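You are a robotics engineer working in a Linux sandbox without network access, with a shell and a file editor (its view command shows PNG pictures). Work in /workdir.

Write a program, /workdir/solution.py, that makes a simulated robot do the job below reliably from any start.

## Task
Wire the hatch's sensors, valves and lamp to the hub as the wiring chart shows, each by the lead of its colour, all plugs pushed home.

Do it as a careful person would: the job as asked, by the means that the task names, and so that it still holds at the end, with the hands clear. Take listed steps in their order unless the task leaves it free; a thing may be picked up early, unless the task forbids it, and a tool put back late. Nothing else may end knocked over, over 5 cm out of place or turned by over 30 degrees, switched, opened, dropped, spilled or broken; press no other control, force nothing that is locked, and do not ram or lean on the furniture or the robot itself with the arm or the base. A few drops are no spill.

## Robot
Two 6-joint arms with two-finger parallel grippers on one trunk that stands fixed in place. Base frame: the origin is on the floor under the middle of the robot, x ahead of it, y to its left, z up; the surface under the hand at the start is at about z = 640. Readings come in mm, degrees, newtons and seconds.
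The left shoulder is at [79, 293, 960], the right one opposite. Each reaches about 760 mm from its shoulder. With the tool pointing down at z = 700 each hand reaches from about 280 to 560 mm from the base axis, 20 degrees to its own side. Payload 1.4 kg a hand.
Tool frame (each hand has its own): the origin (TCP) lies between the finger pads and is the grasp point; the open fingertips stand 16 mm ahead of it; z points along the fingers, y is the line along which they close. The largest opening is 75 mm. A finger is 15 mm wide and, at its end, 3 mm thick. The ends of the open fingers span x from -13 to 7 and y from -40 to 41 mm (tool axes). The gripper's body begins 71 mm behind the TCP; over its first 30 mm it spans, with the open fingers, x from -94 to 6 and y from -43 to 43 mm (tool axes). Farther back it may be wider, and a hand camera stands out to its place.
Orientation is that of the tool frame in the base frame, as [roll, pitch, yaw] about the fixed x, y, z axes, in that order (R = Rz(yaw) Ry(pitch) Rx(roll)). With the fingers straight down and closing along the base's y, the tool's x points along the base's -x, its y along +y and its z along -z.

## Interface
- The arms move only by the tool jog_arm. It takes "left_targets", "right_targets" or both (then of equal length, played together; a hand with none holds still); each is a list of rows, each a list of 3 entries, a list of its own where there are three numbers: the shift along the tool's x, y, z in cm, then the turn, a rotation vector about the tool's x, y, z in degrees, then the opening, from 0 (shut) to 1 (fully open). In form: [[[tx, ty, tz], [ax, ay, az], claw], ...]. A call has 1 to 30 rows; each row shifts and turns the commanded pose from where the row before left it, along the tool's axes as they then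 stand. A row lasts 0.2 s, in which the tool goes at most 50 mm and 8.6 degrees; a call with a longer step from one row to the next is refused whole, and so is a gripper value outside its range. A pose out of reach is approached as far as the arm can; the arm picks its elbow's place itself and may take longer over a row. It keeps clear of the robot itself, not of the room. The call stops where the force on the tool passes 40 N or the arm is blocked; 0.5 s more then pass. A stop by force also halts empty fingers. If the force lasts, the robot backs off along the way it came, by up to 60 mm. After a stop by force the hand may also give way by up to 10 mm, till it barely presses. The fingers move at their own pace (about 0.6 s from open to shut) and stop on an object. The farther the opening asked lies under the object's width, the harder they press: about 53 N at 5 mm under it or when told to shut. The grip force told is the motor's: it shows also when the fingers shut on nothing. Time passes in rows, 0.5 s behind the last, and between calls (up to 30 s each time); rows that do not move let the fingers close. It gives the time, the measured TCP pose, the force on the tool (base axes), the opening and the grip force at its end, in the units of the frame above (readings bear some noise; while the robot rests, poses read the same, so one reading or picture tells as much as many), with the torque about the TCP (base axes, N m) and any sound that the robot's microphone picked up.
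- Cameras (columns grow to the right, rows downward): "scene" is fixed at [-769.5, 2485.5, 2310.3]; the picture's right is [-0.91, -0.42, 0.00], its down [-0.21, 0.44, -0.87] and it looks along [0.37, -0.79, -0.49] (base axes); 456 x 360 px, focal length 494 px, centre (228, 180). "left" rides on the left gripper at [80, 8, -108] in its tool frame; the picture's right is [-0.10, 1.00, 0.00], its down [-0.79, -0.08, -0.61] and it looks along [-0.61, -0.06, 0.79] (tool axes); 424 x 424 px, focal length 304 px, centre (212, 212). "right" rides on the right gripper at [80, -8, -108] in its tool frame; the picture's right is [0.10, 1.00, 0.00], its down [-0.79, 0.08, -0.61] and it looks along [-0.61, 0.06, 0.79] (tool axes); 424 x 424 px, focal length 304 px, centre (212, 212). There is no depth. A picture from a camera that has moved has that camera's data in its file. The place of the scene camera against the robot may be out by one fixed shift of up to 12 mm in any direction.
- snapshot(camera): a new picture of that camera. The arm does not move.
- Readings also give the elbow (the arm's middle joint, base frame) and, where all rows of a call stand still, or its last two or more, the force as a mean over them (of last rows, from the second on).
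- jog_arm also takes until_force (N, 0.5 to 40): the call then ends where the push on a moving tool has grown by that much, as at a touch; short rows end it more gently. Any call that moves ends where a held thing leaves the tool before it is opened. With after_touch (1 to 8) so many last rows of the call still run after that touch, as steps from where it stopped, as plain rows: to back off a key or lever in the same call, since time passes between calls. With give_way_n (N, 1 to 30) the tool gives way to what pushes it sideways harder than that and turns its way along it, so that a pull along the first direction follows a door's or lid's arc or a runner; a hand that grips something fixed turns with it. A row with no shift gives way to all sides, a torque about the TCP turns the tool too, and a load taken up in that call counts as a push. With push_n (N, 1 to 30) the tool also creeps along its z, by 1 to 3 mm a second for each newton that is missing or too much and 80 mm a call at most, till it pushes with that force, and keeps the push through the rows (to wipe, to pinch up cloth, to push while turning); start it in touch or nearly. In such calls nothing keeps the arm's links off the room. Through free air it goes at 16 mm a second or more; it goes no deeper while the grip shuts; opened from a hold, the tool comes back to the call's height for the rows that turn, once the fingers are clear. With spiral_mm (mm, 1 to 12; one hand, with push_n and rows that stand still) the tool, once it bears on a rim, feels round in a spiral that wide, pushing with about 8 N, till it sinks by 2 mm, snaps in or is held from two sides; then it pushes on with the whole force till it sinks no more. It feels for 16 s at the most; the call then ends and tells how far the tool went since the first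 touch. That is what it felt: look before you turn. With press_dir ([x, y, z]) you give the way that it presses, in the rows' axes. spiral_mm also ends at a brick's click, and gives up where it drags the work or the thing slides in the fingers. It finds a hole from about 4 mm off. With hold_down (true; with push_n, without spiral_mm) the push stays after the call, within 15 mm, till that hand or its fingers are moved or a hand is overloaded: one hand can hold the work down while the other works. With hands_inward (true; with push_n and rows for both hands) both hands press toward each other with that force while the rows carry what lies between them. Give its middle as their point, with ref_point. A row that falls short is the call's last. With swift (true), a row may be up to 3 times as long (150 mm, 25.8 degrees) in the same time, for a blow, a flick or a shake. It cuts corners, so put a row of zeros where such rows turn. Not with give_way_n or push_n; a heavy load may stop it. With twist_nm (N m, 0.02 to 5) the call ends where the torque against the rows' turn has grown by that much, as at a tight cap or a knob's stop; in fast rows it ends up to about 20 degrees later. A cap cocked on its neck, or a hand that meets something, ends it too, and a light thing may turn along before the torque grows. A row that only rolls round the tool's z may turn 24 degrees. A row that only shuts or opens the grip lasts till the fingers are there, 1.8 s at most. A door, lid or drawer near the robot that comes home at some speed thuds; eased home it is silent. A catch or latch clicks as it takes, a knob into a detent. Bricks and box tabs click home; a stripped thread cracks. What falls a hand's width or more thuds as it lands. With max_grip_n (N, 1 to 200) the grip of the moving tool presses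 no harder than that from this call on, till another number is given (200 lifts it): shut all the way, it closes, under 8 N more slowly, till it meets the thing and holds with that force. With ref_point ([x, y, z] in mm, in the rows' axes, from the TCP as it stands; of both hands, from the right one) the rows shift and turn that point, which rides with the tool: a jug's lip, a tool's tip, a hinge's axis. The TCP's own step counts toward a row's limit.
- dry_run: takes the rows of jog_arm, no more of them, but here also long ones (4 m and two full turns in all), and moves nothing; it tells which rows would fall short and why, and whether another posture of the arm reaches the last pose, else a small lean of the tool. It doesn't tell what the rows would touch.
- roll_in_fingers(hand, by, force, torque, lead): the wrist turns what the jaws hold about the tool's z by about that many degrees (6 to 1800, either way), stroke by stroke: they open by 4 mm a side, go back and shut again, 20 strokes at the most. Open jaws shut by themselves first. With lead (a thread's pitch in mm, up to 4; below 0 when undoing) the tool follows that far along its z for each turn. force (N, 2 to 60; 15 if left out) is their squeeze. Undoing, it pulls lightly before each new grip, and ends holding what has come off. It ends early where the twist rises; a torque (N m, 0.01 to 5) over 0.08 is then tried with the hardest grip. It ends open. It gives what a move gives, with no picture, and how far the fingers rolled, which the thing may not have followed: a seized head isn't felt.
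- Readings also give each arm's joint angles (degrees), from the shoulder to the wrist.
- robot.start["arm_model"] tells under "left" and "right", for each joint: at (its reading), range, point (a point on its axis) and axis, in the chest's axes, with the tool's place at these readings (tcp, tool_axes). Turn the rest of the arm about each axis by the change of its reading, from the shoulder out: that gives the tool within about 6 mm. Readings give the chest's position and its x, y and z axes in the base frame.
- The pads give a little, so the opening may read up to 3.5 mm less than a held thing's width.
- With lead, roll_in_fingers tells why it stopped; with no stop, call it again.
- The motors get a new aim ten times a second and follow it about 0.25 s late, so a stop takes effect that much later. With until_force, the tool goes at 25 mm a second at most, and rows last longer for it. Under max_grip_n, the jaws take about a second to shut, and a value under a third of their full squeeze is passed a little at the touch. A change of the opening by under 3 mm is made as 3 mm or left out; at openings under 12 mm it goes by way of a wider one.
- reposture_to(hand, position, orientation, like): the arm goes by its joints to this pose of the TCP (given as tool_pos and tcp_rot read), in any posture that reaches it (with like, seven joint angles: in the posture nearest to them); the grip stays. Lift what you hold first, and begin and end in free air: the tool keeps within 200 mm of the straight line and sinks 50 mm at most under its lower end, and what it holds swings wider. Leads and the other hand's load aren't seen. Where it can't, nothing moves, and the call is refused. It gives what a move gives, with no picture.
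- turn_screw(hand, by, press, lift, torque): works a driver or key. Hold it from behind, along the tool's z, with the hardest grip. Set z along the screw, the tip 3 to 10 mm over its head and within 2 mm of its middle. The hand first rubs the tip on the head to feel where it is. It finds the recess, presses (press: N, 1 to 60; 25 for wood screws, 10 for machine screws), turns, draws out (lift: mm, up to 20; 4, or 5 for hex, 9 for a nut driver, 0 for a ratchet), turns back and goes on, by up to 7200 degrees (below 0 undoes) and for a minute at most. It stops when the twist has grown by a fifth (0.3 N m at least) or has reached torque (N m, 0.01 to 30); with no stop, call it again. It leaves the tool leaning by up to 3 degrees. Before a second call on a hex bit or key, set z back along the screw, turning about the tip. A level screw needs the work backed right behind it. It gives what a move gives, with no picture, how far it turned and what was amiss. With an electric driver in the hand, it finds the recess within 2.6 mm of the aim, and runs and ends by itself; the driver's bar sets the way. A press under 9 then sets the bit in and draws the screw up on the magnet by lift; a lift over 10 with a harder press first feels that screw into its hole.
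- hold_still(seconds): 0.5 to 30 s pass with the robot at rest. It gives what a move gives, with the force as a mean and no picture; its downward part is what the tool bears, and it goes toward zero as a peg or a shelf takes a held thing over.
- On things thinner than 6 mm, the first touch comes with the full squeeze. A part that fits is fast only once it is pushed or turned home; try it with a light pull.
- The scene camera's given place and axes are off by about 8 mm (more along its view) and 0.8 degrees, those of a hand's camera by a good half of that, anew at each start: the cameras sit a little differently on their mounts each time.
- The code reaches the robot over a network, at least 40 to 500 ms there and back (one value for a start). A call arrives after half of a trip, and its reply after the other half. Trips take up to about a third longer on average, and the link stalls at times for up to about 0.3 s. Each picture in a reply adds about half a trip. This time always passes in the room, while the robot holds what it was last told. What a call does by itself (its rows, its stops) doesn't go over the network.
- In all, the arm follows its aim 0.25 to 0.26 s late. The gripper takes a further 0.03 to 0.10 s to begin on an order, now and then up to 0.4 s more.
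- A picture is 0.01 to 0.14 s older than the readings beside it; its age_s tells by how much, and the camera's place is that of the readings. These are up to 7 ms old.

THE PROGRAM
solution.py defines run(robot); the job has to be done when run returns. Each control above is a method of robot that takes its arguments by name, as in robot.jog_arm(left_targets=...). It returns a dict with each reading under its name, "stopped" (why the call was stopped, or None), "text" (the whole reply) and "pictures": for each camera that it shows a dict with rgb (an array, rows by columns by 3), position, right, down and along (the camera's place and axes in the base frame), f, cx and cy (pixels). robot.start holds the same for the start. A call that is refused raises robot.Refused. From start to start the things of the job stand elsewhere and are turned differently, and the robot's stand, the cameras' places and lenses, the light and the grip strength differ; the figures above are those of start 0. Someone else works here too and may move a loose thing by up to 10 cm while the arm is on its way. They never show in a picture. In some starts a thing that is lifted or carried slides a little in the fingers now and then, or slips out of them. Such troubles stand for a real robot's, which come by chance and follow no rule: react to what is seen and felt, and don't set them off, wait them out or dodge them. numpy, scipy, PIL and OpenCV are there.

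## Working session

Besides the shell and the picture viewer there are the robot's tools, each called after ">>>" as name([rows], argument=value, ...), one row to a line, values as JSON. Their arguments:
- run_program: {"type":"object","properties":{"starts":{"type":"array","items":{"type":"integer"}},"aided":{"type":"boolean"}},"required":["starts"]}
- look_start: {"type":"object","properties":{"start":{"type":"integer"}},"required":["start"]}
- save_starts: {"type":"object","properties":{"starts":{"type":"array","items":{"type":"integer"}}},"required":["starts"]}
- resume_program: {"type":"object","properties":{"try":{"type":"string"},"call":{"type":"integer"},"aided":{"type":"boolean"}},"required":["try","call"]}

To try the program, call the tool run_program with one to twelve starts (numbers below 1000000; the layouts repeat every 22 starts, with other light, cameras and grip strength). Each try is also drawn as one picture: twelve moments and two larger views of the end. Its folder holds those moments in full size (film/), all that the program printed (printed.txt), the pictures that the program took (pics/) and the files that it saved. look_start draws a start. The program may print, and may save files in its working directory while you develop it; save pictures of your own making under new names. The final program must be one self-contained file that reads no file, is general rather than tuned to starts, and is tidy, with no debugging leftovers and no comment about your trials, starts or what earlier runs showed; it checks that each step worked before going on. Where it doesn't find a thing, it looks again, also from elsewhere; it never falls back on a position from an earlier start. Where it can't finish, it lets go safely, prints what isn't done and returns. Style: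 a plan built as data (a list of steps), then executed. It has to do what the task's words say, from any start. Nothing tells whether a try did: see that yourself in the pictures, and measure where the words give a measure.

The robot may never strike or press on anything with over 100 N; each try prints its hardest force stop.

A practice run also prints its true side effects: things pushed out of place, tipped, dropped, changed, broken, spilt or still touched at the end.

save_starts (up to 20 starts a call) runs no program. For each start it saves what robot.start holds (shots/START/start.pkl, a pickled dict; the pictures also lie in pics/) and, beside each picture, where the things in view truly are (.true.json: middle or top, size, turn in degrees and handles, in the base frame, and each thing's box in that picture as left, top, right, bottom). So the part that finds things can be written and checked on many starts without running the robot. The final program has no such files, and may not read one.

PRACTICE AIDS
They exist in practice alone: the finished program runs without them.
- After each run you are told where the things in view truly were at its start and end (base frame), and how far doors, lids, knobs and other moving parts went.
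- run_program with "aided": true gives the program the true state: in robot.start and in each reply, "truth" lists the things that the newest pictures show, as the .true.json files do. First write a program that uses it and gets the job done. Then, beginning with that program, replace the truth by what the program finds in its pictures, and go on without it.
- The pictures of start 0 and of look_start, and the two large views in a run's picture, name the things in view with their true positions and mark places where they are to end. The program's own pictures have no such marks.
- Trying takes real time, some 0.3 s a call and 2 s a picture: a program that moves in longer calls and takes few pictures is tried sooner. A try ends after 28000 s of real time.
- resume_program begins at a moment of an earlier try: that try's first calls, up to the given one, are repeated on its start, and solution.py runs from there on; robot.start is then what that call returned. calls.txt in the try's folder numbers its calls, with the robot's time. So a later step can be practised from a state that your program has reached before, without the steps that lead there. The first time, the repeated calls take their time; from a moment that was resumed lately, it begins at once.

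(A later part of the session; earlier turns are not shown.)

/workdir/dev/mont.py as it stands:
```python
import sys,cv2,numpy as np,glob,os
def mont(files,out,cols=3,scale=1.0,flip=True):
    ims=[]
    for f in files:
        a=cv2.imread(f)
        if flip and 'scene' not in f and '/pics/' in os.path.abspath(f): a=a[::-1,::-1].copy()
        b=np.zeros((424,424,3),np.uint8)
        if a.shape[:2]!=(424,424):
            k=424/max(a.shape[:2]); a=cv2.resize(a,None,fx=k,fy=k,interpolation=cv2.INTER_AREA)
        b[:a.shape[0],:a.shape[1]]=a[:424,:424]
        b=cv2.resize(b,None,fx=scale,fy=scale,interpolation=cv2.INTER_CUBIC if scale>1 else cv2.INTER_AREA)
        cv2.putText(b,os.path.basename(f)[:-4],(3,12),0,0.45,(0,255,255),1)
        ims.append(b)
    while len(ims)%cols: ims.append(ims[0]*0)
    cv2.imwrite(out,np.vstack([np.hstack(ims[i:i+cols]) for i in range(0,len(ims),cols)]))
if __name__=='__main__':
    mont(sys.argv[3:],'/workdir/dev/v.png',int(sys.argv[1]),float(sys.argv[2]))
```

>>> run_program(starts=[1,8,11,12], aided=true)

```text
start 1: the program ran to its end; ended at 95 s after 87 calls; force stops 0; side effects: none; picture: runs/003_start1/film.png
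truly, at the start (base frame, mm): yellow lead middle [372.0, -66.0, 650.0]; yellow plug middle [381.0, 180.0, 654.0], turned 178.0 degrees; yellow plug middle [362.0, -313.0, 654.0], turned -179.0 degrees; green lead middle [267.0, 8.0, 650.0]; green plug middle [276.0, 254.0, 654.0], turned 179.0 degrees; green plug middle [257.0, -239.0, 654.0], turned 179.0 degrees; orange lead middle [444.0, -69.0, 650.0]; orange plug middle [453.0, 177.0, 654.0], turned 178.0 degrees; orange plug middle [434.0, -316.0, 654.0], turned -179.0 degrees; blue lead middle [339.0, 5.0, 650.0]; blue plug middle [348.0, 251.0, 654.0], turned -178.0 degrees; blue plug middle [329.0, -242.0, 654.0], turned 180.0 degrees; purple lead middle [411.0, 2.0, 650.0]; purple plug middle [420.0, 249.0, 654.0], turned 178.0 degrees; purple plug middle [401.0, -245.0, 654.0], turned -179.0 degrees; red lead middle [300.0, -64.0, 650.0]
truly, at the end (base frame, mm): yellow lead middle [372.0, -66.0, 650.0]; yellow plug middle [381.0, 180.0, 654.0], turned 178.0 degrees; green lead middle [267.0, 8.0, 650.0]; green plug middle [276.0, 254.0, 654.0], turned 179.0 degrees; green plug middle [257.0, -239.0, 654.0], turned 179.0 degrees; orange lead middle [444.0, -69.0, 650.0]; orange plug middle [453.0, 177.0, 654.0], turned 178.0 degrees; orange plug middle [434.0, -316.0, 654.0], turned -179.0 degrees; blue lead middle [339.0, 5.0, 650.0]; blue plug middle [348.0, 251.0, 654.0], turned -178.0 degrees; blue plug middle [329.0, -242.0, 654.0], turned 180.0 degrees; purple lead middle [411.0, 2.0, 650.0]; purple plug middle [420.0, 249.0, 654.0], turned 178.0 degrees; purple plug middle [401.0, -245.0, 654.0], turned -179.0 degrees; red lead middle [300.0, -64.0, 650.0]; red plug middle [309.0, 183.0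, 654.0], turned -3.0 degrees
 real 1.0 [ 460.5 -253.2  693. ] err [-0.6 -0.2  1.4] [0.1 0.5 0.6] [-0.5, -0.4, 1.6] None [7.6, 44.5, 0.0, 121.3, -15.1, 94.5, 8.1]
left 1 t 79.3 real 1.3 [477.4 182.5 691. ] err [-0.6 -0.3  1.6] [-0.1  0.2 -0.3] [-0.7, 1.0, 2.2] None [17.3, 48.4, 0.0, 112.5, -9.8, 97.2, 12.9]
right 1 t 79.3 real 1.3 [ 460.5 -253.2  691. ] err [-1.5  0.4  0.9] [0.1 0.6 0.7] [-2.4, -0.5, 2.8] None [7.7, 45.0, 0.0, 121.3, -15.4, 94.5, 8.1]
left 1 t 80.8 real 1.0 [479.4 182.4 691. ] err [ 0.  -0.3  1.5] [-0.1  0.  -0.2] [-1.8, 1.2, 1.8] None [17.2, 48.6, 0.0, 112.1, -9.8, 97.2, 12.9]
right 1 t 80.8 real 1.0 [ 462.5 -253.3  691. ] err [-0.8  1.2  1.1] [0.1 0.3 0.7] [-1.8, -2.1, 2.3] None [7.7, 45.1, 0.0, 120.9, -15.4, 94.5, 8.1]
left 1 t 83.0 real 1.9 [481.4 182.3 691. ] err [ 0.9 -0.9  2.3] [-0.2 -0.3 -0.2] [-2.5, 1.3, 2.7] None [17.1, 48.8, 0.0, 111.6, -9.8, 97.2, 12.8]
right 1 t 83.0 real 1.9 [ 464.5 -253.4  691. ] err [1.3 1.1 1.6] [ 0.2 -0.1  0.6] [-1.4, -1.0, 2.2] None [7.6, 45.5, 0.0, 120.2, -15.4, 94.5, 8.1]
left 1 t 85.2 real 1.1 [483.4 182.2 691. ] err [ 2.  -0.8  2.1] [-0.3 -0.6 -0.1] [-3.5, 0.4, 2.6] None [17.0, 49.1, 0.0, 111.0, -9.9, 97.2, 12.8]
right 1 t 85.2 real 1.1 [ 466.5 -253.4  691. ] err [1.5 0.6 1.7] [ 0.2 -0.3  0.5] [-1.4, 0.1, 2.3] None [7.5, 45.6, 0.0, 119.8, -15.4, 94.5, 8.1]
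left 1 t 87.4 real 1.6 [481.4 182.3 691. ] err [ 0.9 -1.   0.6] [-0.2 -0.2 -0.3] [0.5, -0.6, 0.5] None [17.2, 49.1, 0.0, 111.4, -9.9, 97.2, 12.9]
right 1 t 87.4 real 1.7 [ 464.5 -253.4  691. ] err [2.1 0.8 1.4] [ 0.2 -0.1  0.5] [0.7, -0.4, -0.4] None [7.6, 45.5, 0.0, 120.0, -15.4, 94.5, 8.1]
left 1 t 89.6 real 1.1 [479.4 182.4 691. ] err [-0.3 -0.7 -0.8] [-0.1  0.2 -0.3] [0.8, -0.2, -0.3] None [17.2, 49.1, 0.0, 111.8, -9.8, 97.2, 12.9]
right 1 t 89.6 real 1.1 [ 462.5 -253.3  691. ] err [-1.3 -0.1 -0.7] [0.1 0.5 0.6] [1.9, 0.2, -0.6] None [7.6, 45.5, 0.0, 120.7, -15.4, 94.5, 8.1]
left 1 t 91.8 real 1.8 [477.4 182.5 691. ] err [-1.2  0.4 -1.9] [ 0.1  0.6 -0.2] [2.2, -0.6, -1.2] None [17.2, 49.1, 0.0, 112.2, -9.8, 97.2, 12.9]
right 1 t 91.8 real 1.8 [ 460.5 -253.2  691. ] err [-2.9  0.5 -1.3] [0.  0.9 0.6] [3.0, -0.1, -2.3] None [7.8, 45.3, 0.0, 121.3, -15.4, 94.5, 8.2]
left 1 t 94.0 real 1.8 [475.4 182.5 691. ] err [-2.7  1.1 -3.1] [ 0.1  0.7 -0.2] [1.9, -0.7, -2.2] None [17.2, 48.9, 0.0, 113.1, -10.4, 97.2, 12.9]
right 1 t 94.0 real 1.8 [ 458.5 -253.1  691. ] err [-2.1  0.7 -1.7] [0.  1.  0.7] [1.9, 1.0, -2.0] None [7.8, 45.3, 0.0, 121.6, -15.5, 94.5, 8.2]
T1 1798070413.3313713

start 8: the program ran to its end; ended at 53 s after 87 calls; force stops 0; side effects: none; picture: runs/003_start8/film.png
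truly, at the start (base frame, mm): yellow lead middle [365.0, -51.0, 650.0]; yellow plug middle [365.0, 196.0, 654.0], turned -180.0 degrees; yellow plug middle [364.0, -297.0, 654.0], turned -177.0 degrees; green lead middle [257.0, 20.0, 650.0]; green plug middle [257.0, 266.0, 654.0], turned -179.0 degrees; green plug middle [256.0, -227.0, 654.0], turned -179.0 degrees; orange lead middle [437.0, -51.0, 650.0]; orange plug middle [437.0, 196.0, 654.0], turned -180.0 degrees; orange plug middle [436.0, -298.0, 654.0], turned -177.0 degrees; blue lead middle [329.0, 19.0, 650.0]; blue plug middle [329.0, 266.0, 654.0], turned -176.0 degrees; blue plug middle [328.0, -227.0, 654.0], turned -178.0 degrees; purple lead middle [401.0, 19.0, 650.0]; purple plug middle [401.0, 266.0, 654.0], turned -180.0 degrees; purple plug middle [400.0, -228.0, 654.0], turned -177.0 degrees; red lead middle [293.0, -51.0, 650.0]
truly, at the end (base frame, mm): yellow lead middle [365.0, -51.0, 650.0]; yellow plug middle [365.0, 196.0, 654.0], turned -180.0 degrees; green lead middle [257.0, 20.0, 650.0]; green plug middle [257.0, 266.0, 654.0], turned -179.0 degrees; green plug middle [256.0, -227.0, 654.0], turned -179.0 degrees; orange lead middle [437.0, -51.0, 650.0]; orange plug middle [437.0, 196.0, 654.0], turned -180.0 degrees; orange plug middle [436.0, -298.0, 654.0], turned -177.0 degrees; blue lead middle [329.0, 19.0, 650.0]; blue plug middle [329.0, 266.0, 654.0], turned -176.0 degrees; blue plug middle [328.0, -227.0, 654.0], turned -178.0 degrees; purple lead middle [401.0, 19.0, 650.0]; purple plug middle [401.0, 266.0, 654.0], turned -180.0 degrees; purple plug middle [400.0, -228.0, 654.0], turned -177.0 degrees; red lead middle [293.0, -51.0, 650.0]; red plug middle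 [293.0, 196.0, 654.0], turned -1.0 degrees
err [-0.8  0.  -0.2] [-0.   0.3  0.6] [-1.7, -1.2, 2.4] None [10.5, 45.0, 0.0, 120.8, -15.2, 95.0, 8.7]
left 1 t 44.8 real 1.3 [460.9 202.1 691. ] err [-1.4 -0.7  0.1] [ 0.2  0.5 -0.6] [-2.0, 1.4, 2.5] None [15.5, 46.2, 0.0, 118.3, -13.1, 97.3, 12.8]
right 1 t 44.8 real 1.3 [ 460.  -233.9  691. ] err [-1.4  0.4  0.4] [-0.   0.4  0.6] [-0.9, -0.4, 1.9] None [10.6, 45.3, 0.0, 120.8, -15.3, 95.0, 8.8]
left 1 t 45.9 real 1.4 [462.9 202.1 691. ] err [-0.3 -1.1  1. ] [ 0.1  0.2 -0.5] [-1.9, 0.8, 2.4] None [15.4, 46.4, 0.0, 117.8, -13.1, 97.3, 12.8]
right 1 t 45.9 real 1.4 [ 462.  -233.9  691. ] err [-0.6  1.1  0.8] [-0.   0.1  0.6] [-1.7, -0.4, 1.8] None [10.6, 45.5, 0.0, 120.3, -15.3, 95.0, 8.8]
left 1 t 47.1 real 1.2 [464.9 202.1 691. ] err [ 0.6 -0.1  1. ] [-0.  -0.  -0.4] [-2.6, 0.3, 1.3] None [15.2, 46.6, 0.0, 117.3, -13.1, 97.3, 12.8]
right 1 t 47.1 real 1.2 [ 464.  -233.9  691. ] err [0.7 0.9 0.8] [ 0.1 -0.2  0.6] [-2.4, -0.8, 1.9] None [10.5, 45.8, 0.0, 119.8, -15.3, 95.0, 8.7]
left 1 t 48.4 real 1.0 [466.9 202.1 691. ] err [ 0.9 -0.8  1.3] [-0.1 -0.3 -0.3] [-2.6, 0.5, 2.1] None [15.2, 46.8, 0.0, 116.9, -13.1, 97.3, 12.8]
right 1 t 48.4 real 1.0 [ 466.  -233.9  691. ] err [1.8 1.6 1.7] [ 0.2 -0.5  0.6] [-2.3, -0.8, 2.7] None [10.5, 45.9, 0.0, 119.2, -15.3, 95.0, 8.7]
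left 1 t 49.6 real 1.1 [464.9 202.1 691. ] err [ 0.1 -0.5  0.3] [ 0.   0.1 -0.4] [1.0, -0.6, -0.3] None [15.2, 46.7, 0.0, 117.3, -13.1, 97.3, 12.8]
right 1 t 49.6 real 1.1 [ 464.  -233.9  691. ] err [2.6 1.3 1.3] [ 0.1 -0.3  0.6] [0.5, -0.3, 1.2] None [10.5, 45.8, 0.0, 119.5, -15.3, 95.0, 8.8]
left 1 t 50.8 real 0.9 [462.9 202.1 691. ] err [-1.7  0.3 -1.4] [ 0.2  0.5 -0.4] [2.4, -0.9, -2.0] None [15.3, 46.7, 0.0, 117.9, -13.1, 97.3, 12.8]
right 1 t 50.8 real 0.9 [ 462.  -233.9  691. ] err [-0.2  1.  -0.4] [-0.   0.2  0.6] [2.2, 0.5, -0.9] None [10.6, 45.8, 0.0, 120.1, -15.3, 95.0, 8.8]
left 1 t 52.0 real 0.8 [460.9 202.1 691. ] err [-2.4  0.5 -2.1] [ 0.3  0.8 -0.4] [2.5, -0.9, -3.1] None [15.4, 46.6, 0.0, 118.2, -13.1, 97.3, 12.8]
right 1 t 52.0 real 0.8 [ 460.  -233.9  691. ] err [-2.   0.5 -2.1] [-0.1  0.7  0.7] [2.6, -0.4, -2.5] None [10.6, 45.7, 0.0, 120.6, -15.3, 95.0, 8.8]
left 1 t 53.2 real 1.0 [458.9 202.1 691. ] err [-3.5  0.8 -2.1] [ 0.3  0.9 -0.5] [1.4, -0.3, -2.8] None [15.4, 46.3, 0.0, 119.0, -13.5, 97.3, 12.9]
right 1 t 53.2 real 1.0 [ 458.  -233.9  691. ] err [-2.6  0.3 -2.1] [-0.1  0.8  0.7] [3.3, 0.9, -2.5] None [10.7, 45.5, 0.0, 121.2, -15.5, 95.0, 8.8]
T1 1798070380.76503

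start 11: the program ran to its end; ended at 93 s after 90 calls; force stops 0; side effects: none; picture: runs/003_start11/film.png
truly, at the start (base frame, mm): yellow lead middle [412.0, -1.0, 650.0]; yellow plug middle [413.0, 246.0, 654.0], turned 180.0 degrees; yellow plug middle [409.0, -247.0, 654.0], turned -178.0 degrees; green lead middle [304.0, 70.0, 650.0]; green plug middle [306.0, 317.0, 654.0], turned -180.0 degrees; green plug middle [301.0, -176.0, 654.0], turned -179.0 degrees; orange lead middle [484.0, -1.0, 650.0]; orange plug middle [485.0, 245.0, 654.0], turned 180.0 degrees; orange plug middle [481.0, -248.0, 654.0], turned -178.0 degrees; blue lead middle [376.0, 70.0, 650.0]; blue plug middle [378.0, 316.0, 654.0], turned -177.0 degrees; blue plug middle [373.0, -177.0, 654.0], turned -178.0 degrees; purple lead middle [448.0, 69.0, 650.0]; purple plug middle [450.0, 316.0, 654.0], turned 180.0 degrees; purple plug middle [445.0, -178.0, 654.0], turned -178.0 degrees; red lead middle [340.0, 0.0, 650.0]
truly, at the end (base frame, mm): yellow lead middle [412.0, -1.0, 650.0]; yellow plug middle [413.0, 246.0, 654.0], turned 180.0 degrees; yellow plug middle [409.0, -247.0, 654.0], turned -178.0 degrees; green lead middle [304.0, 70.0, 650.0]; green plug middle [306.0, 317.0, 654.0], turned -180.0 degrees; green plug middle [301.0, -176.0, 654.0], turned -179.0 degrees; orange lead middle [484.0, -1.0, 650.0]; orange plug middle [485.0, 245.0, 654.0], turned 180.0 degrees; orange plug middle [481.0, -248.0, 654.0], turned -178.0 degrees; blue lead middle [376.0, 70.0, 650.0]; blue plug middle [378.0, 316.0, 654.0], turned -177.0 degrees; blue plug middle [373.0, -177.0, 654.0], turned -178.0 degrees; purple lead middle [448.0, 69.0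, 650.0]; purple plug middle [450.0, 316.0, 654.0], turned 180.0 degrees; purple plug middle [445.0, -178.0, 654.0], turned -178.0 degrees; red lead middle [340.0, 0.0, 650.0]
 real 1.0 [ 505.2 -184.6  693. ] err [-0.4 -0.   1.3] [0.  0.2 0.3] [-2.7, -0.2, 2.4] None [16.1, 51.4, 0.0, 104.6, -4.8, 98.0, 14.2]
left 1 t 78.2 real 1.0 [509.3 251.4 691. ] err [-1.9  0.4  0.9] [ 0.1  0.4 -0.4] [-3.1, 0.7, 2.0] None [6.7, 50.5, 0.0, 107.8, -7.7, 92.9, 5.0]
right 1 t 78.2 real 1.0 [ 505.2 -184.6  691. ] err [-1.4  0.1  1.1] [-0.1  0.4  0.4] [-3.2, -1.1, 1.5] None [16.1, 51.8, 0.0, 104.5, -4.8, 98.0, 14.2]
left 1 t 79.7 real 1.0 [511.3 251.4 691. ] err [-0.6  0.3  1.7] [ 0.   0.1 -0.4] [-3.0, 0.8, 1.2] None [6.7, 50.7, 0.0, 107.2, -7.7, 92.9, 5.0]
right 1 t 79.7 real 1.0 [ 507.2 -184.6  691. ] err [-1.3  0.1  1.2] [0.  0.2 0.3] [-2.2, -0.6, 2.3] None [16.1, 52.0, 0.0, 104.1, -4.8, 98.0, 14.2]
left 1 t 81.7 real 1.5 [513.3 251.4 691. ] err [ 0.9 -0.2  2.2] [-0.  -0.3 -0.4] [-2.8, 1.2, 1.7] None [6.7, 50.9, 0.0, 106.6, -7.7, 92.9, 5.0]
right 1 t 81.7 real 1.5 [ 509.2 -184.6  691. ] err [ 0.  -0.   1.7] [ 0.1 -0.1  0.2] [-2.6, -1.0, 1.2] None [16.0, 52.2, 0.0, 103.5, -4.8, 98.0, 14.2]
left 1 t 83.7 real 1.2 [515.3 251.4 691. ] err [ 1.2 -0.7  2.2] [-0.  -0.4 -0.4] [-2.3, 1.7, 2.7] None [6.7, 51.2, 0.0, 106.1, -7.6, 92.9, 5.0]
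right 1 t 83.7 real 1.2 [ 511.2 -184.6  691. ] err [1.4 0.7 2.4] [ 0.2 -0.5  0.1] [-3.7, -1.5, 2.1] None [15.9, 52.4, 0.0, 102.9, -4.8, 98.0, 14.2]
left 1 t 85.8 real 1.7 [513.3 251.4 691. ] err [ 1.  -0.3  1. ] [-0.  -0.2 -0.4] [0.4, 0.7, 0.7] None [6.7, 51.2, 0.0, 106.5, -7.7, 92.9, 5.0]
right 1 t 85.8 real 1.7 [ 509.2 -184.6  691. ] err [1.2 0.4 1.2] [ 0.1 -0.2  0.2] [-0.5, 0.2, 0.4] None [16.0, 52.4, 0.0, 103.2, -4.8, 98.0, 14.2]
left 1 t 87.9 real 1.3 [511.3 251.4 691. ] err [-1.2 -0.1 -0.8] [ 0.   0.3 -0.5] [1.7, -0.3, -1.5] None [6.7, 51.1, 0.0, 107.1, -7.7, 92.9, 5.0]
right 1 t 87.9 real 1.3 [ 507.2 -184.6  691. ] err [-0.9  0.3 -0.5] [0.  0.3 0.3] [1.7, 0.0, -0.3] None [16.1, 52.3, 0.0, 103.8, -4.8, 98.0, 14.2]
left 1 t 90.0 real 1.1 [509.3 251.4 691. ] err [-2.8  0.1 -2. ] [ 0.1  0.7 -0.4] [3.3, 0.0, -3.1] None [6.8, 51.0, 0.0, 107.6, -7.7, 92.9, 5.0]
right 1 t 90.0 real 1.1 [ 505.2 -184.6  691. ] err [-2.8  0.1 -2.4] [-0.2  0.8  0.4] [3.5, 0.7, -3.2] None [16.2, 52.3, 0.0, 104.4, -4.8, 98.0, 14.3]
left 1 t 92.1 real 1.4 [507.3 251.4 691. ] err [-2.9  0.7 -2.6] [ 0.1  0.8 -0.4] [3.3, 1.0, -2.4] None [6.8, 50.8, 0.0, 108.2, -8.1, 92.9, 5.0]
right 1 t 92.1 real 1.4 [ 503.2 -184.5  691. ] err [-3.5 -0.9 -3.3] [-0.2  0.9  0.4] [3.0, 0.2, -2.8] None [16.2, 52.1, 0.0, 105.0, -5.1, 98.0, 14.3]
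T1 1798070406.0658834

start 12: the program ran to its end; ended at 62 s after 90 calls; force stops 0; side effects: none; picture: runs/003_start12/film.png
truly, at the start (base frame, mm): yellow lead middle [416.0, -139.0, 650.0]; yellow plug middle [418.0, 107.0, 654.0], turned 180.0 degrees; yellow plug middle [413.0, -386.0, 654.0], turned -178.0 degrees; green lead middle [309.0, -68.0, 650.0]; green plug middle [311.0, 178.0, 654.0], turned -180.0 degrees; green plug middle [305.0, -315.0, 654.0], turned -179.0 degrees; orange lead middle [488.0, -140.0, 650.0]; orange plug middle [490.0, 107.0, 654.0], turned 180.0 degrees; orange plug middle [485.0, -387.0, 654.0], turned -178.0 degrees; blue lead middle [381.0, -69.0, 650.0]; blue plug middle [383.0, 178.0, 654.0], turned -177.0 degrees; blue plug middle [377.0, -316.0, 654.0], turned -178.0 degrees; purple lead middle [453.0, -70.0, 650.0]; purple plug middle [455.0, 177.0, 654.0], turned 180.0 degrees; purple plug middle [449.0, -317.0, 654.0], turned -178.0 degrees; red lead middle [344.0, -139.0, 650.0]
truly, at the end (base frame, mm): yellow lead middle [416.0, -139.0, 650.0]; yellow plug middle [418.0, 107.0, 654.0], turned 180.0 degrees; green lead middle [309.0, -68.0, 650.0]; green plug middle [311.0, 178.0, 654.0], turned -180.0 degrees; green plug middle [305.0, -315.0, 654.0], turned -179.0 degrees; orange lead middle [488.0, -140.0, 650.0]; orange plug middle [490.0, 107.0, 654.0], turned 180.0 degrees; orange plug middle [485.0, -387.0, 654.0], turned -178.0 degrees; blue lead middle [381.0, -69.0, 650.0]; blue plug middle [383.0, 178.0, 654.0], turned -177.0 degrees; blue plug middle [377.0, -316.0, 654.0], turned -178.0 degrees; purple lead middle [453.0, -70.0, 650.0]; purple plug middle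 [455.0, 177.0, 654.0], turned 180.0 degrees; purple plug middle [449.0, -317.0, 654.0], turned -178.0 degrees; red lead middle [344.0, -139.0, 650.0]; red plug middle [346.0, 108.0, 654.0], turned -1.0 degrees
3. ] err [-0.7 -0.2  0. ] [-0.3  0.1  0.4] [-3.0, -1.1, 2.1] None [-3.2, 50.1, 0.0, 108.5, -8.4, 88.7, -2.8]
left 1 t 52.4 real 0.9 [514.1 112.4 691. ] err [-2.3 -0.   0.6] [-0.3  0.5 -0.1] [-2.4, 1.9, 1.7] None [24.5, 56.5, 0.0, 93.5, 2.5, 101.2, 21.1]
right 1 t 52.4 real 0.9 [ 509.3 -323.5  691. ] err [-1.3 -0.2 -0.6] [-0.3  0.4  0.5] [-2.8, -0.4, 1.6] None [-3.2, 50.5, 0.0, 108.3, -8.4, 88.7, -2.8]
left 1 t 53.6 real 1.2 [516.1 112.4 691. ] err [ 0.4 -1.5  1.6] [-0.5  0.  -0.1] [-1.9, 1.3, 1.7] None [24.4, 56.8, 0.0, 92.7, 2.5, 101.2, 21.0]
right 1 t 53.6 real 1.2 [ 511.3 -323.6  691. ] err [-1.9 -0.5  0. ] [-0.3  0.2  0.4] [-1.7, 0.0, 0.8] None [-3.3, 50.5, 0.0, 108.1, -8.5, 88.7, -2.8]
left 1 t 55.1 real 0.9 [518.1 112.4 691. ] err [ 1.  -1.7  2.5] [-0.6 -0.3 -0. ] [-2.7, 2.6, 2.3] None [24.4, 57.0, 0.0, 92.2, 2.5, 101.2, 21.0]
right 1 t 55.1 real 0.9 [ 513.3 -323.6  691. ] err [ 0.2 -0.3  0.5] [-0.3 -0.2  0.5] [-2.9, 0.5, 2.0] None [-3.2, 50.9, 0.0, 107.4, -8.5, 88.7, -2.8]
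left 1 t 56.5 real 0.9 [520.1 112.4 691. ] err [ 1.9 -2.7  2.4] [-0.7 -0.5  0. ] [-3.6, 1.5, 2.0] None [24.3, 57.4, 0.0, 91.3, 2.8, 101.2, 21.0]
right 1 t 56.5 real 0.9 [ 515.3 -323.6  691. ] err [ 0.7 -0.5  0.8] [-0.3 -0.5  0.5] [-2.1, -0.4, 2.4] None [-3.2, 51.1, 0.0, 106.9, -8.4, 88.7, -2.8]
left 1 t 58.0 real 1.0 [518.1 112.4 691. ] err [-1.4  0.  -0.6] [-0.3  0.3  0. ] [1.4, -1.4, -0.7] None [24.3, 57.3, 0.0, 92.2, 2.8, 101.2, 21.0]
right 1 t 58.0 real 1.0 [ 513.3 -323.6  691. ] err [ 1.5 -0.5  0.4] [-0.3 -0.3  0.5] [0.9, -1.3, -0.1] None [-3.2, 51.0, 0.0, 107.1, -8.4, 88.7, -2.8]
left 1 t 59.4 real 0.9 [516.1 112.4 691. ] err [-1.5  0.2 -1.8] [-0.3  0.5 -0. ] [2.4, -1.4, -1.0] None [24.4, 57.3, 0.0, 92.5, 2.8, 101.2, 21.0]
right 1 t 59.4 real 0.9 [ 511.3 -323.6  691. ] err [-2.8 -0.4 -2.3] [-0.2  0.4  0.4] [2.7, 0.0, -2.9] None [-3.3, 50.9, 0.0, 108.0, -8.5, 88.7, -2.8]
left 1 t 60.8 real 1.2 [514.1 112.4 691. ] err [-3.4 -0.1 -3.6] [-0.1  0.9 -0.2] [4.0, -2.2, -2.5] None [24.6, 57.2, 0.0, 93.2, 2.6, 101.2, 21.1]
right 1 t 60.8 real 1.2 [ 509.3 -323.5  691. ] err [-4.2  0.3 -3.4] [-0.2  0.8  0.5] [3.1, -0.5, -2.5] None [-3.2, 50.7, 0.0, 108.7, -8.6, 88.7, -2.7]
left 1 t 62.2 real 0.8 [512.1 112.5 691. ] err [-3.8  0.3 -3.5] [-0.1  0.9 -0.3] [3.5, -1.2, -2.6] None [24.7, 56.8, 0.0, 94.0, 2.2, 101.2, 21.1]
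right 1 t 62.2 real 0.8 [ 507.3 -323.5  691. ] err [-3.5  0.7 -3.5] [-0.2  0.7  0.5] [3.7, -0.4, -2.1] None [-3.2, 50.6, 0.0, 109.1, -9.0, 88.7, -2.7]
T1 1798070389.5117133
```

```bash
cd /workdir; for s in 1 8 11 12; do grep -h "T0\|SKIP" runs/003_start$s/printed.txt | cut -c1-330; done; grep dry runs/003_start1/printed.txt | head -3; cat > dev/kin.py <<'E'
import numpy as np
from scipy.spatial.transform import Rotation as Rot
J6=[0,1,3,4,5,6]
class Chain:
    def __init__(s,m,origin):
        s.at=np.radians(np.array(m['at'])[J6]); s.pt=np.array(m['point'])[J6]+origin; ax=np.array(m['axis'])[J6]; s.ax=ax/np.linalg.norm(ax,axis=1)[:,None]
        s.rng=np.radians(np.array(m['range'])[J6]); s.T0=np.eye(4); s.T0[:3,:3]=Rot.from_matrix(np.array(m['tool_axes']).T).as_matrix(); s.T0[:3,3]=np.array(m['tcp'])+origin
    def fk(s,q):
        M=np.eye(4); P=[];A=[]
        for j in range(6):
            P.append(M[:3,:3]@s.pt[j]+M[:3,3]); A.append(M[:3,:3]@s.ax[j])
            E=np.eye(4); E[:3,:3]=Rot.from_rotvec(s.ax[j]*(q[j]-s.at[j])).as_matrix(); E[:3,3]=s.pt[j]-E[:3,:3]@s.pt[j]; M=M@E
        T=M@s.T0; P=np.array(P);A=np.array(A)
        return T,np.vstack([np.cross(A,T[:3,3]-P).T,A.T]),P,A
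    def ik(s,T,q):
        q=q.copy()
        for i in range(20):
            F,J,_,_=s.fk(q); e=np.r_[T[:3,3]-F[:3,3],Rot.from_matrix(T[:3,:3]@F[:3,:3].T).as_rotvec()]
            d=np.linalg.solve(J,e); q+=d/max(1,np.abs(d).max()/0.5)
            if np.abs(d).max()<1e-6: break
        return q
def mk(p,R):
    T=np.eye(4);T[:3,:3]=R;T[:3,3]=p;return T
def toolT(r,h): return mk(r[h+'_tool_pos'],Rot.from_euler('xyz',r[h+'_tcp_rot'],degrees=True).as_matrix())
def joints(r,h): return np.radians(np.array(r[h+'_joint angles'])[J6])
E
cat > dev/fr.py <<'E'
import sys,pickle; sys.path.insert(0,'dev')
from kin import *
np.set_printoptions(precision=2,suppress=True,linewidth=200,floatmode='fixed',sign=' ')
Tp,L=pickle.load(open('runs/003_start8/log.pkl','rb'))
h='left'; C=Chain(L[0]['arm_model'][h],np.array(L[0]['chest position']))
qp=None
for r in L[1:]:
    if 'cmd' not in r: continue
    q=joints(r,h); qm=C.ik(toolT(r,h),q); qc=C.ik(mk(*r['cmd'][h]),q)
    if qp is not None: print('dcmd',np.degrees(qc-qp).round(1),'lag',np.degrees(qm-qc),'fk %.1f'%np.linalg.norm(C.fk(q)[0][:3,3]-r[h+'_tool_pos']))
    qp=qc
E
python3 dev/fr.py
```

```text
T0 1798070302.6792524 True
SKIP {'left': ([-120, 220, 100], 10, 25), 'right': ([-120, -220, 100], -10, 25)} left hand would fall short: row 7, 8, 9 (row 7: the arm would meet the robot's body; short by 4.0 mm and 6.0 degrees; no clear posture reaches the last pose from here; it does with the tool turned by [-11.0, 9.0, -4.0] degrees about the base axes)
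T0 1798070299.9248483 True
SKIP {'left': ([-120, 220, 100], 10, 25), 'right': ([-120, -220, 100], -10, 25)} left hand would fall short: row 5, 6, 7, 8, 9 (row 5: the arm would meet the robot's body; short by 2.0 mm and 3.0 degrees; no clear posture reaches the last pose from here; it does with the tool turned by [-23.0, 18.0, -9.0] degrees about the base 
T0 1798070299.2827725 True
T0 1798070300.878571 True
dry 0.29862284660339355 every row is in reach
dry 0.7288997173309326 every row is in reach
dry 0.5752086639404297 every row is in reach
dcmd [  3.00  -3.80  28.70 -44.90   0.20 -22.10] lag [-0.33  0.12 -0.22  0.90  0.19  0.28] fk 0.5
dcmd [ -0.50   6.40   0.00 -16.30  -2.60  -4.80] lag [-0.01 -0.50  0.18  0.99  0.50  0.42] fk 0.4
dcmd [-8.50  3.60  0.90 -3.50 10.60 18.70] lag [ 0.09 -0.54  0.32  0.64 -0.36 -0.71] fk 0.5
dcmd [-11.00   6.20  -4.70  -2.50  -5.40  -9.60] lag [-0.14 -0.36 -0.01  0.80  0.25  0.35] fk 0.4
dcmd [  6.60  -5.70  -5.70  27.90  -9.80 -31.80] lag [-0.08  0.12  0.41 -0.80  0.32  0.45] fk 0.6
dcmd [ 8.30  0.70 -1.20  2.30 23.30 80.80] lag [-0.04 -0.07 -0.11 -0.45 -0.32 -0.67] fk 0.8
dcmd [  1.50  13.10 -16.30  20.50   8.00  49.40] lag [ 0.09 -0.15 -0.09 -0.32 -0.40 -0.67] fk 0.3
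dcmd [  1.60 -20.50  40.70 -19.50  -0.20   1.70] lag [ 0.03 -0.17 -0.04  0.81 -0.24 -0.44] fk 0.5
dcmd [ -0.20  19.10 -29.60 -23.70 -12.70 -84.50] lag [-0.14 -0.31  0.04  0.45  0.46  0.37] fk 0.4
dcmd [ -1.60  -2.70 -20.00  50.50 -11.50   1.30] lag [-0.03 -0.19  0.02 -0.28  0.50 -0.51] fk 0.5
dcmd [ 0.00 -0.00  0.00 -0.00  0.00  0.00] lag [ 0.01 -0.23  0.00 -0.23  0.50 -0.57] fk 0.5
dcmd [ -7.00   1.30  25.80 -56.30   7.40  -8.90] lag [ 0.06 -0.08 -0.39  1.03 -0.29  0.49] fk 0.3
dcmd [-0.30 -0.10  0.20 -0.10 -0.10 -0.30] lag [ 0.18 -0.05 -0.38  0.92 -0.12  0.58] fk 0.4
dcmd [-0.30 -0.10  0.10 -0.10 -0.10 -0.30] lag [ 0.12  0.02 -0.47  0.94 -0.09  0.44] fk 0.5
dcmd [-0.30 -0.10  0.10 -0.10 -0.10 -0.30] lag [ 0.09  0.09 -0.24  0.68  0.09  0.42] fk 0.6
dcmd [ 0.30  0.10 -0.10  0.10  0.10  0.30] lag [ 0.09  0.06 -0.26  0.71 -0.01  0.25] fk 0.3
dcmd [ 0.30  0.10 -0.10  0.10  0.10  0.30] lag [ 0.07 -0.06 -0.00  0.45 -0.14 -0.05] fk 0.5
dcmd [ 0.30  0.10 -0.20  0.10  0.10  0.30] lag [-0.04 -0.10  0.11  0.35 -0.24 -0.23] fk 0.6
dcmd [ 0.30  0.10 -0.20  0.10  0.10  0.30] lag [ 0.00 -0.08  0.12  0.22 -0.25 -0.47] fk 0.8
dcmd [-0.00 -0.40  0.10  0.30 -0.00 -0.00] lag [ 0.03  0.23 -0.02 -0.17 -0.29 -0.48] fk 0.7
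dcmd [-0.00 -0.40  0.10  0.30 -0.00 -0.00] lag [ 0.13  0.43 -0.10 -0.38 -0.22 -0.40] fk 0.6
dcmd [ 0.00 -0.40  0.10  0.30  0.00 -0.00] lag [ 0.04  0.35 -0.12 -0.51 -0.32 -0.50] fk 0.7
dcmd [ 0.00  0.40 -0.10 -0.30  0.00  0.00] lag [ 0.03  0.04 -0.18 -0.14 -0.32 -0.52] fk 0.3
dcmd [-0.00  0.40 -0.10 -0.30 -0.00 -0.00] lag [ 0.08 -0.26 -0.09  0.09 -0.20 -0.46] fk 0.3
dcmd [-0.00  0.40 -0.10 -0.30  0.00 -0.00] lag [ 0.05 -0.11 -0.25  0.52 -0.21 -0.44] fk 0.7
dcmd [ 0.00  0.40 -0.10 -0.30  0.00  0.00] lag [ 0.11 -0.07 -0.18  0.72 -0.19 -0.43] fk 0.5
dcmd [-0.10  0.20 -0.50  0.30 -0.00 -0.10] lag [ 0.13 -0.17 -0.15  0.48 -0.17 -0.37] fk 0.6
dcmd [-0.10  0.20 -0.50  0.30 -0.00 -0.10] lag [-0.06 -0.14 -0.09  0.18 -0.21 -0.39] fk 0.6
dcmd [-0.10  0.20 -0.50  0.30 -0.00 -0.10] lag [ 0.04 -0.20  0.12 -0.26 -0.15 -0.26] fk 0.6
dcmd [ 0.10 -0.20  0.50 -0.30  0.00  0.10] lag [ 0.01 -0.03 -0.11  0.20 -0.20 -0.31] fk 0.2
dcmd [ 0.10 -0.20  0.50 -0.30  0.00  0.10] lag [-0.00  0.17 -0.09  0.41 -0.15 -0.36] fk 1.0
dcmd [ 0.10 -0.20  0.50 -0.30  0.00  0.10] lag [-0.01  0.28 -0.25  0.75 -0.17 -0.41] fk 0.7
dcmd [ 0.10 -0.20  0.50 -0.30  0.00  0.10] lag [-0.03  0.17 -0.02  0.72 -0.25 -0.51] fk 0.4
```

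```bash
cd /workdir/runs/003_start12/pics; python3 /workdir/dev/mont.py 4 1.0 $(ls *_left.png | sed -n 3,14p)
```

```text
(no output)
```

View /workdir/dev/v.png

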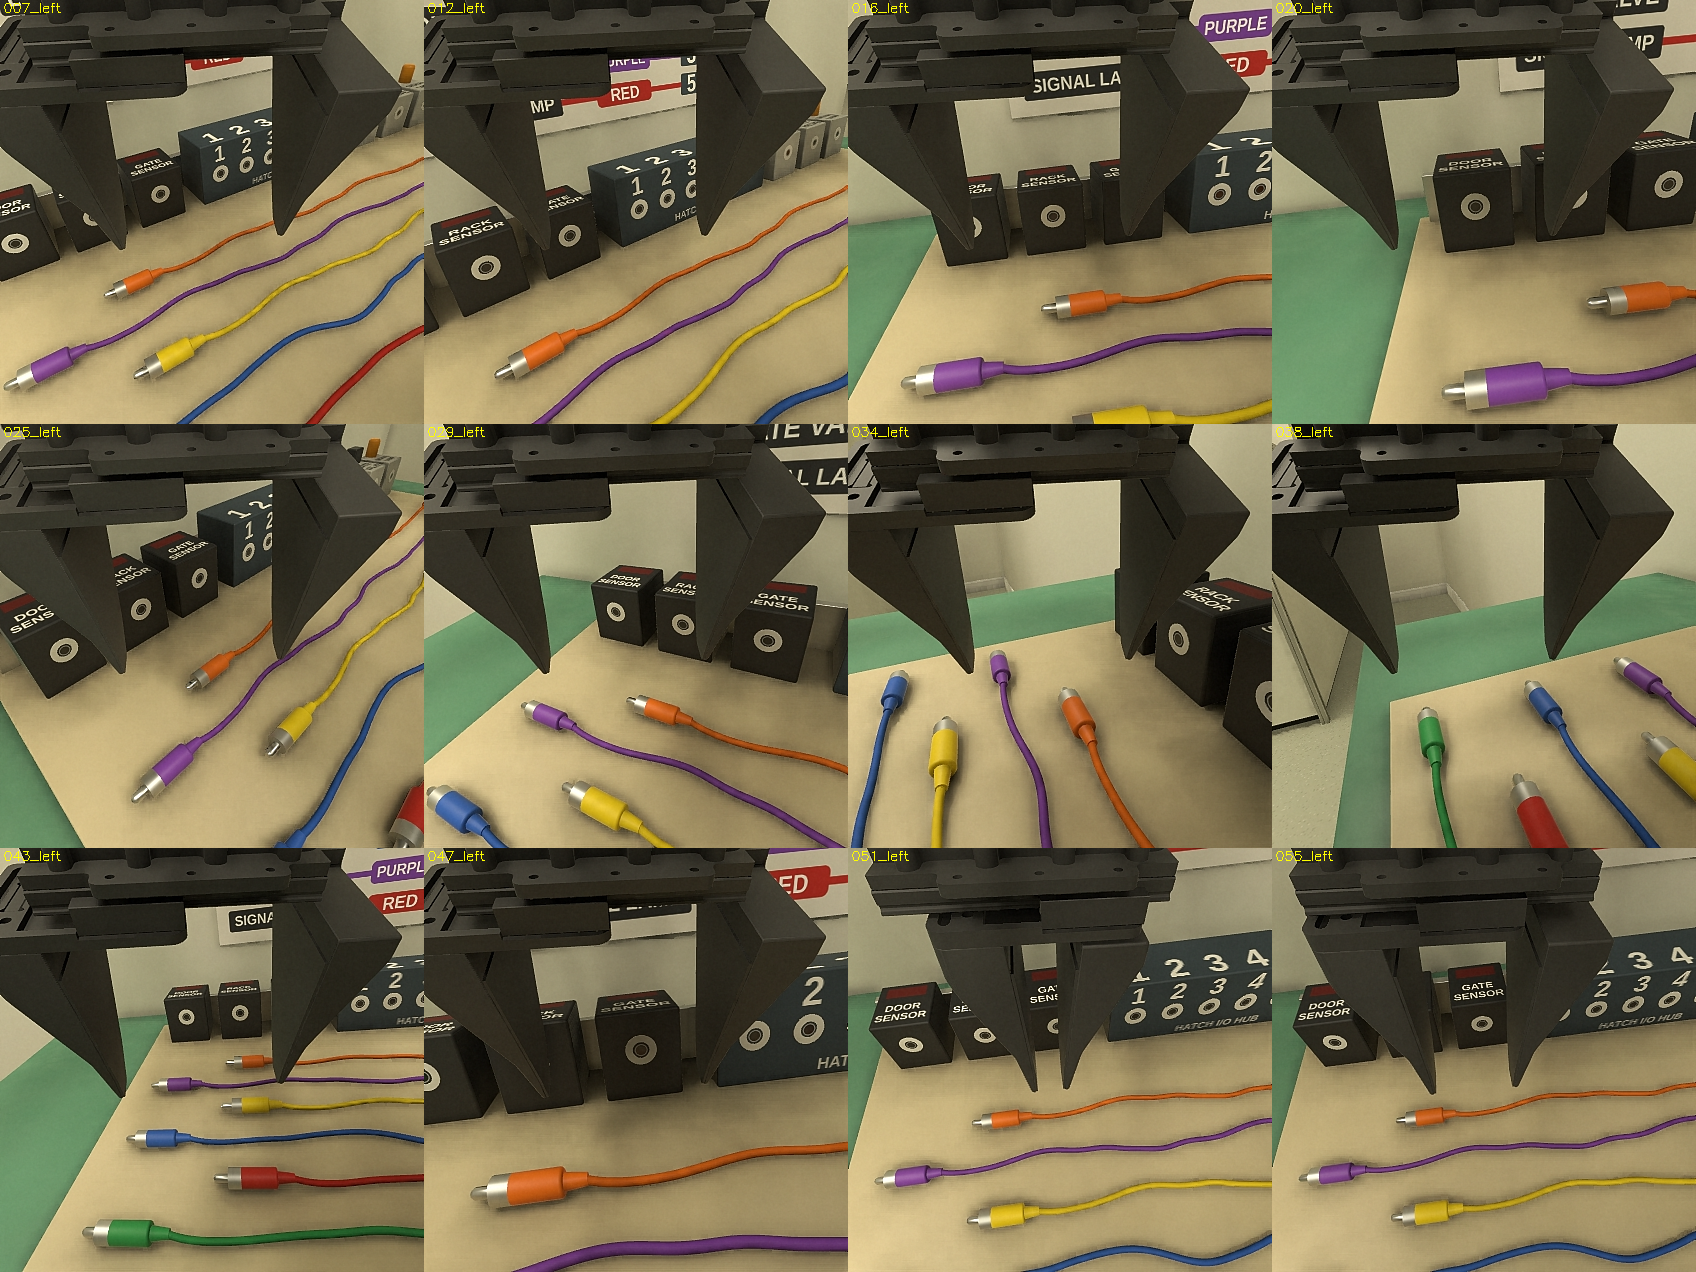

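```bash
cd /workdir && cat > dev/zoom.py <<'E'
import cv2,numpy as np,sys
def crop(f,x0,y0,w,h,k,gain=1.0,grid=10):
    a=cv2.imread(f)[::-1,::-1].astype(np.float32)
    a=255*(a/255)**(1/gain)
    a=cv2.resize(a[y0:y0+h,x0:x0+w],None,fx=k,fy=k,interpolation=cv2.INTER_CUBIC).clip(0,255).astype(np.uint8)
    for x in range(-(-x0//grid)*grid,x0+w,grid):
        cv2.line(a,(int((x-x0)*k),0),(int((x-x0)*k),6),(0,255,255)); 
        if x%(2*grid)==0: cv2.putText(a,str(x),(int((x-x0)*k)-10,16),0,0.35,(0,255,255))
    for y in range(-(-y0//grid)*grid,y0+h,grid):
        cv2.line(a,(0,int((y-y0)*k)),(6,int((y-y0)*k)),(0,255,255))
        if y%(2*grid)==0: cv2.putText(a,str(y),(8,int((y-y0)*k)+3),0,0.35,(0,255,255))
    return a
E
python3 - <<'E'
import sys; sys.path.insert(0,'dev')
from zoom import *
d='runs/003_start12/pics/'
top=np.hstack([crop(d+'038_left.png',0,40,424,220,3,1.8),np.zeros((660,228,3),np.uint8)])
bot=np.hstack([crop(d+'047_left.png',40,290,125,100,4),crop(d+'047_left.png',192,182,50,40,10,1.5,5),crop(d+'051_left.png',170,200,62,50,8,1.8,5),np.zeros((400,4,3),np.uint8)])
cv2.imwrite('dev/v.png',np.vstack([top,bot]))
E
```

```text
(no output)
```

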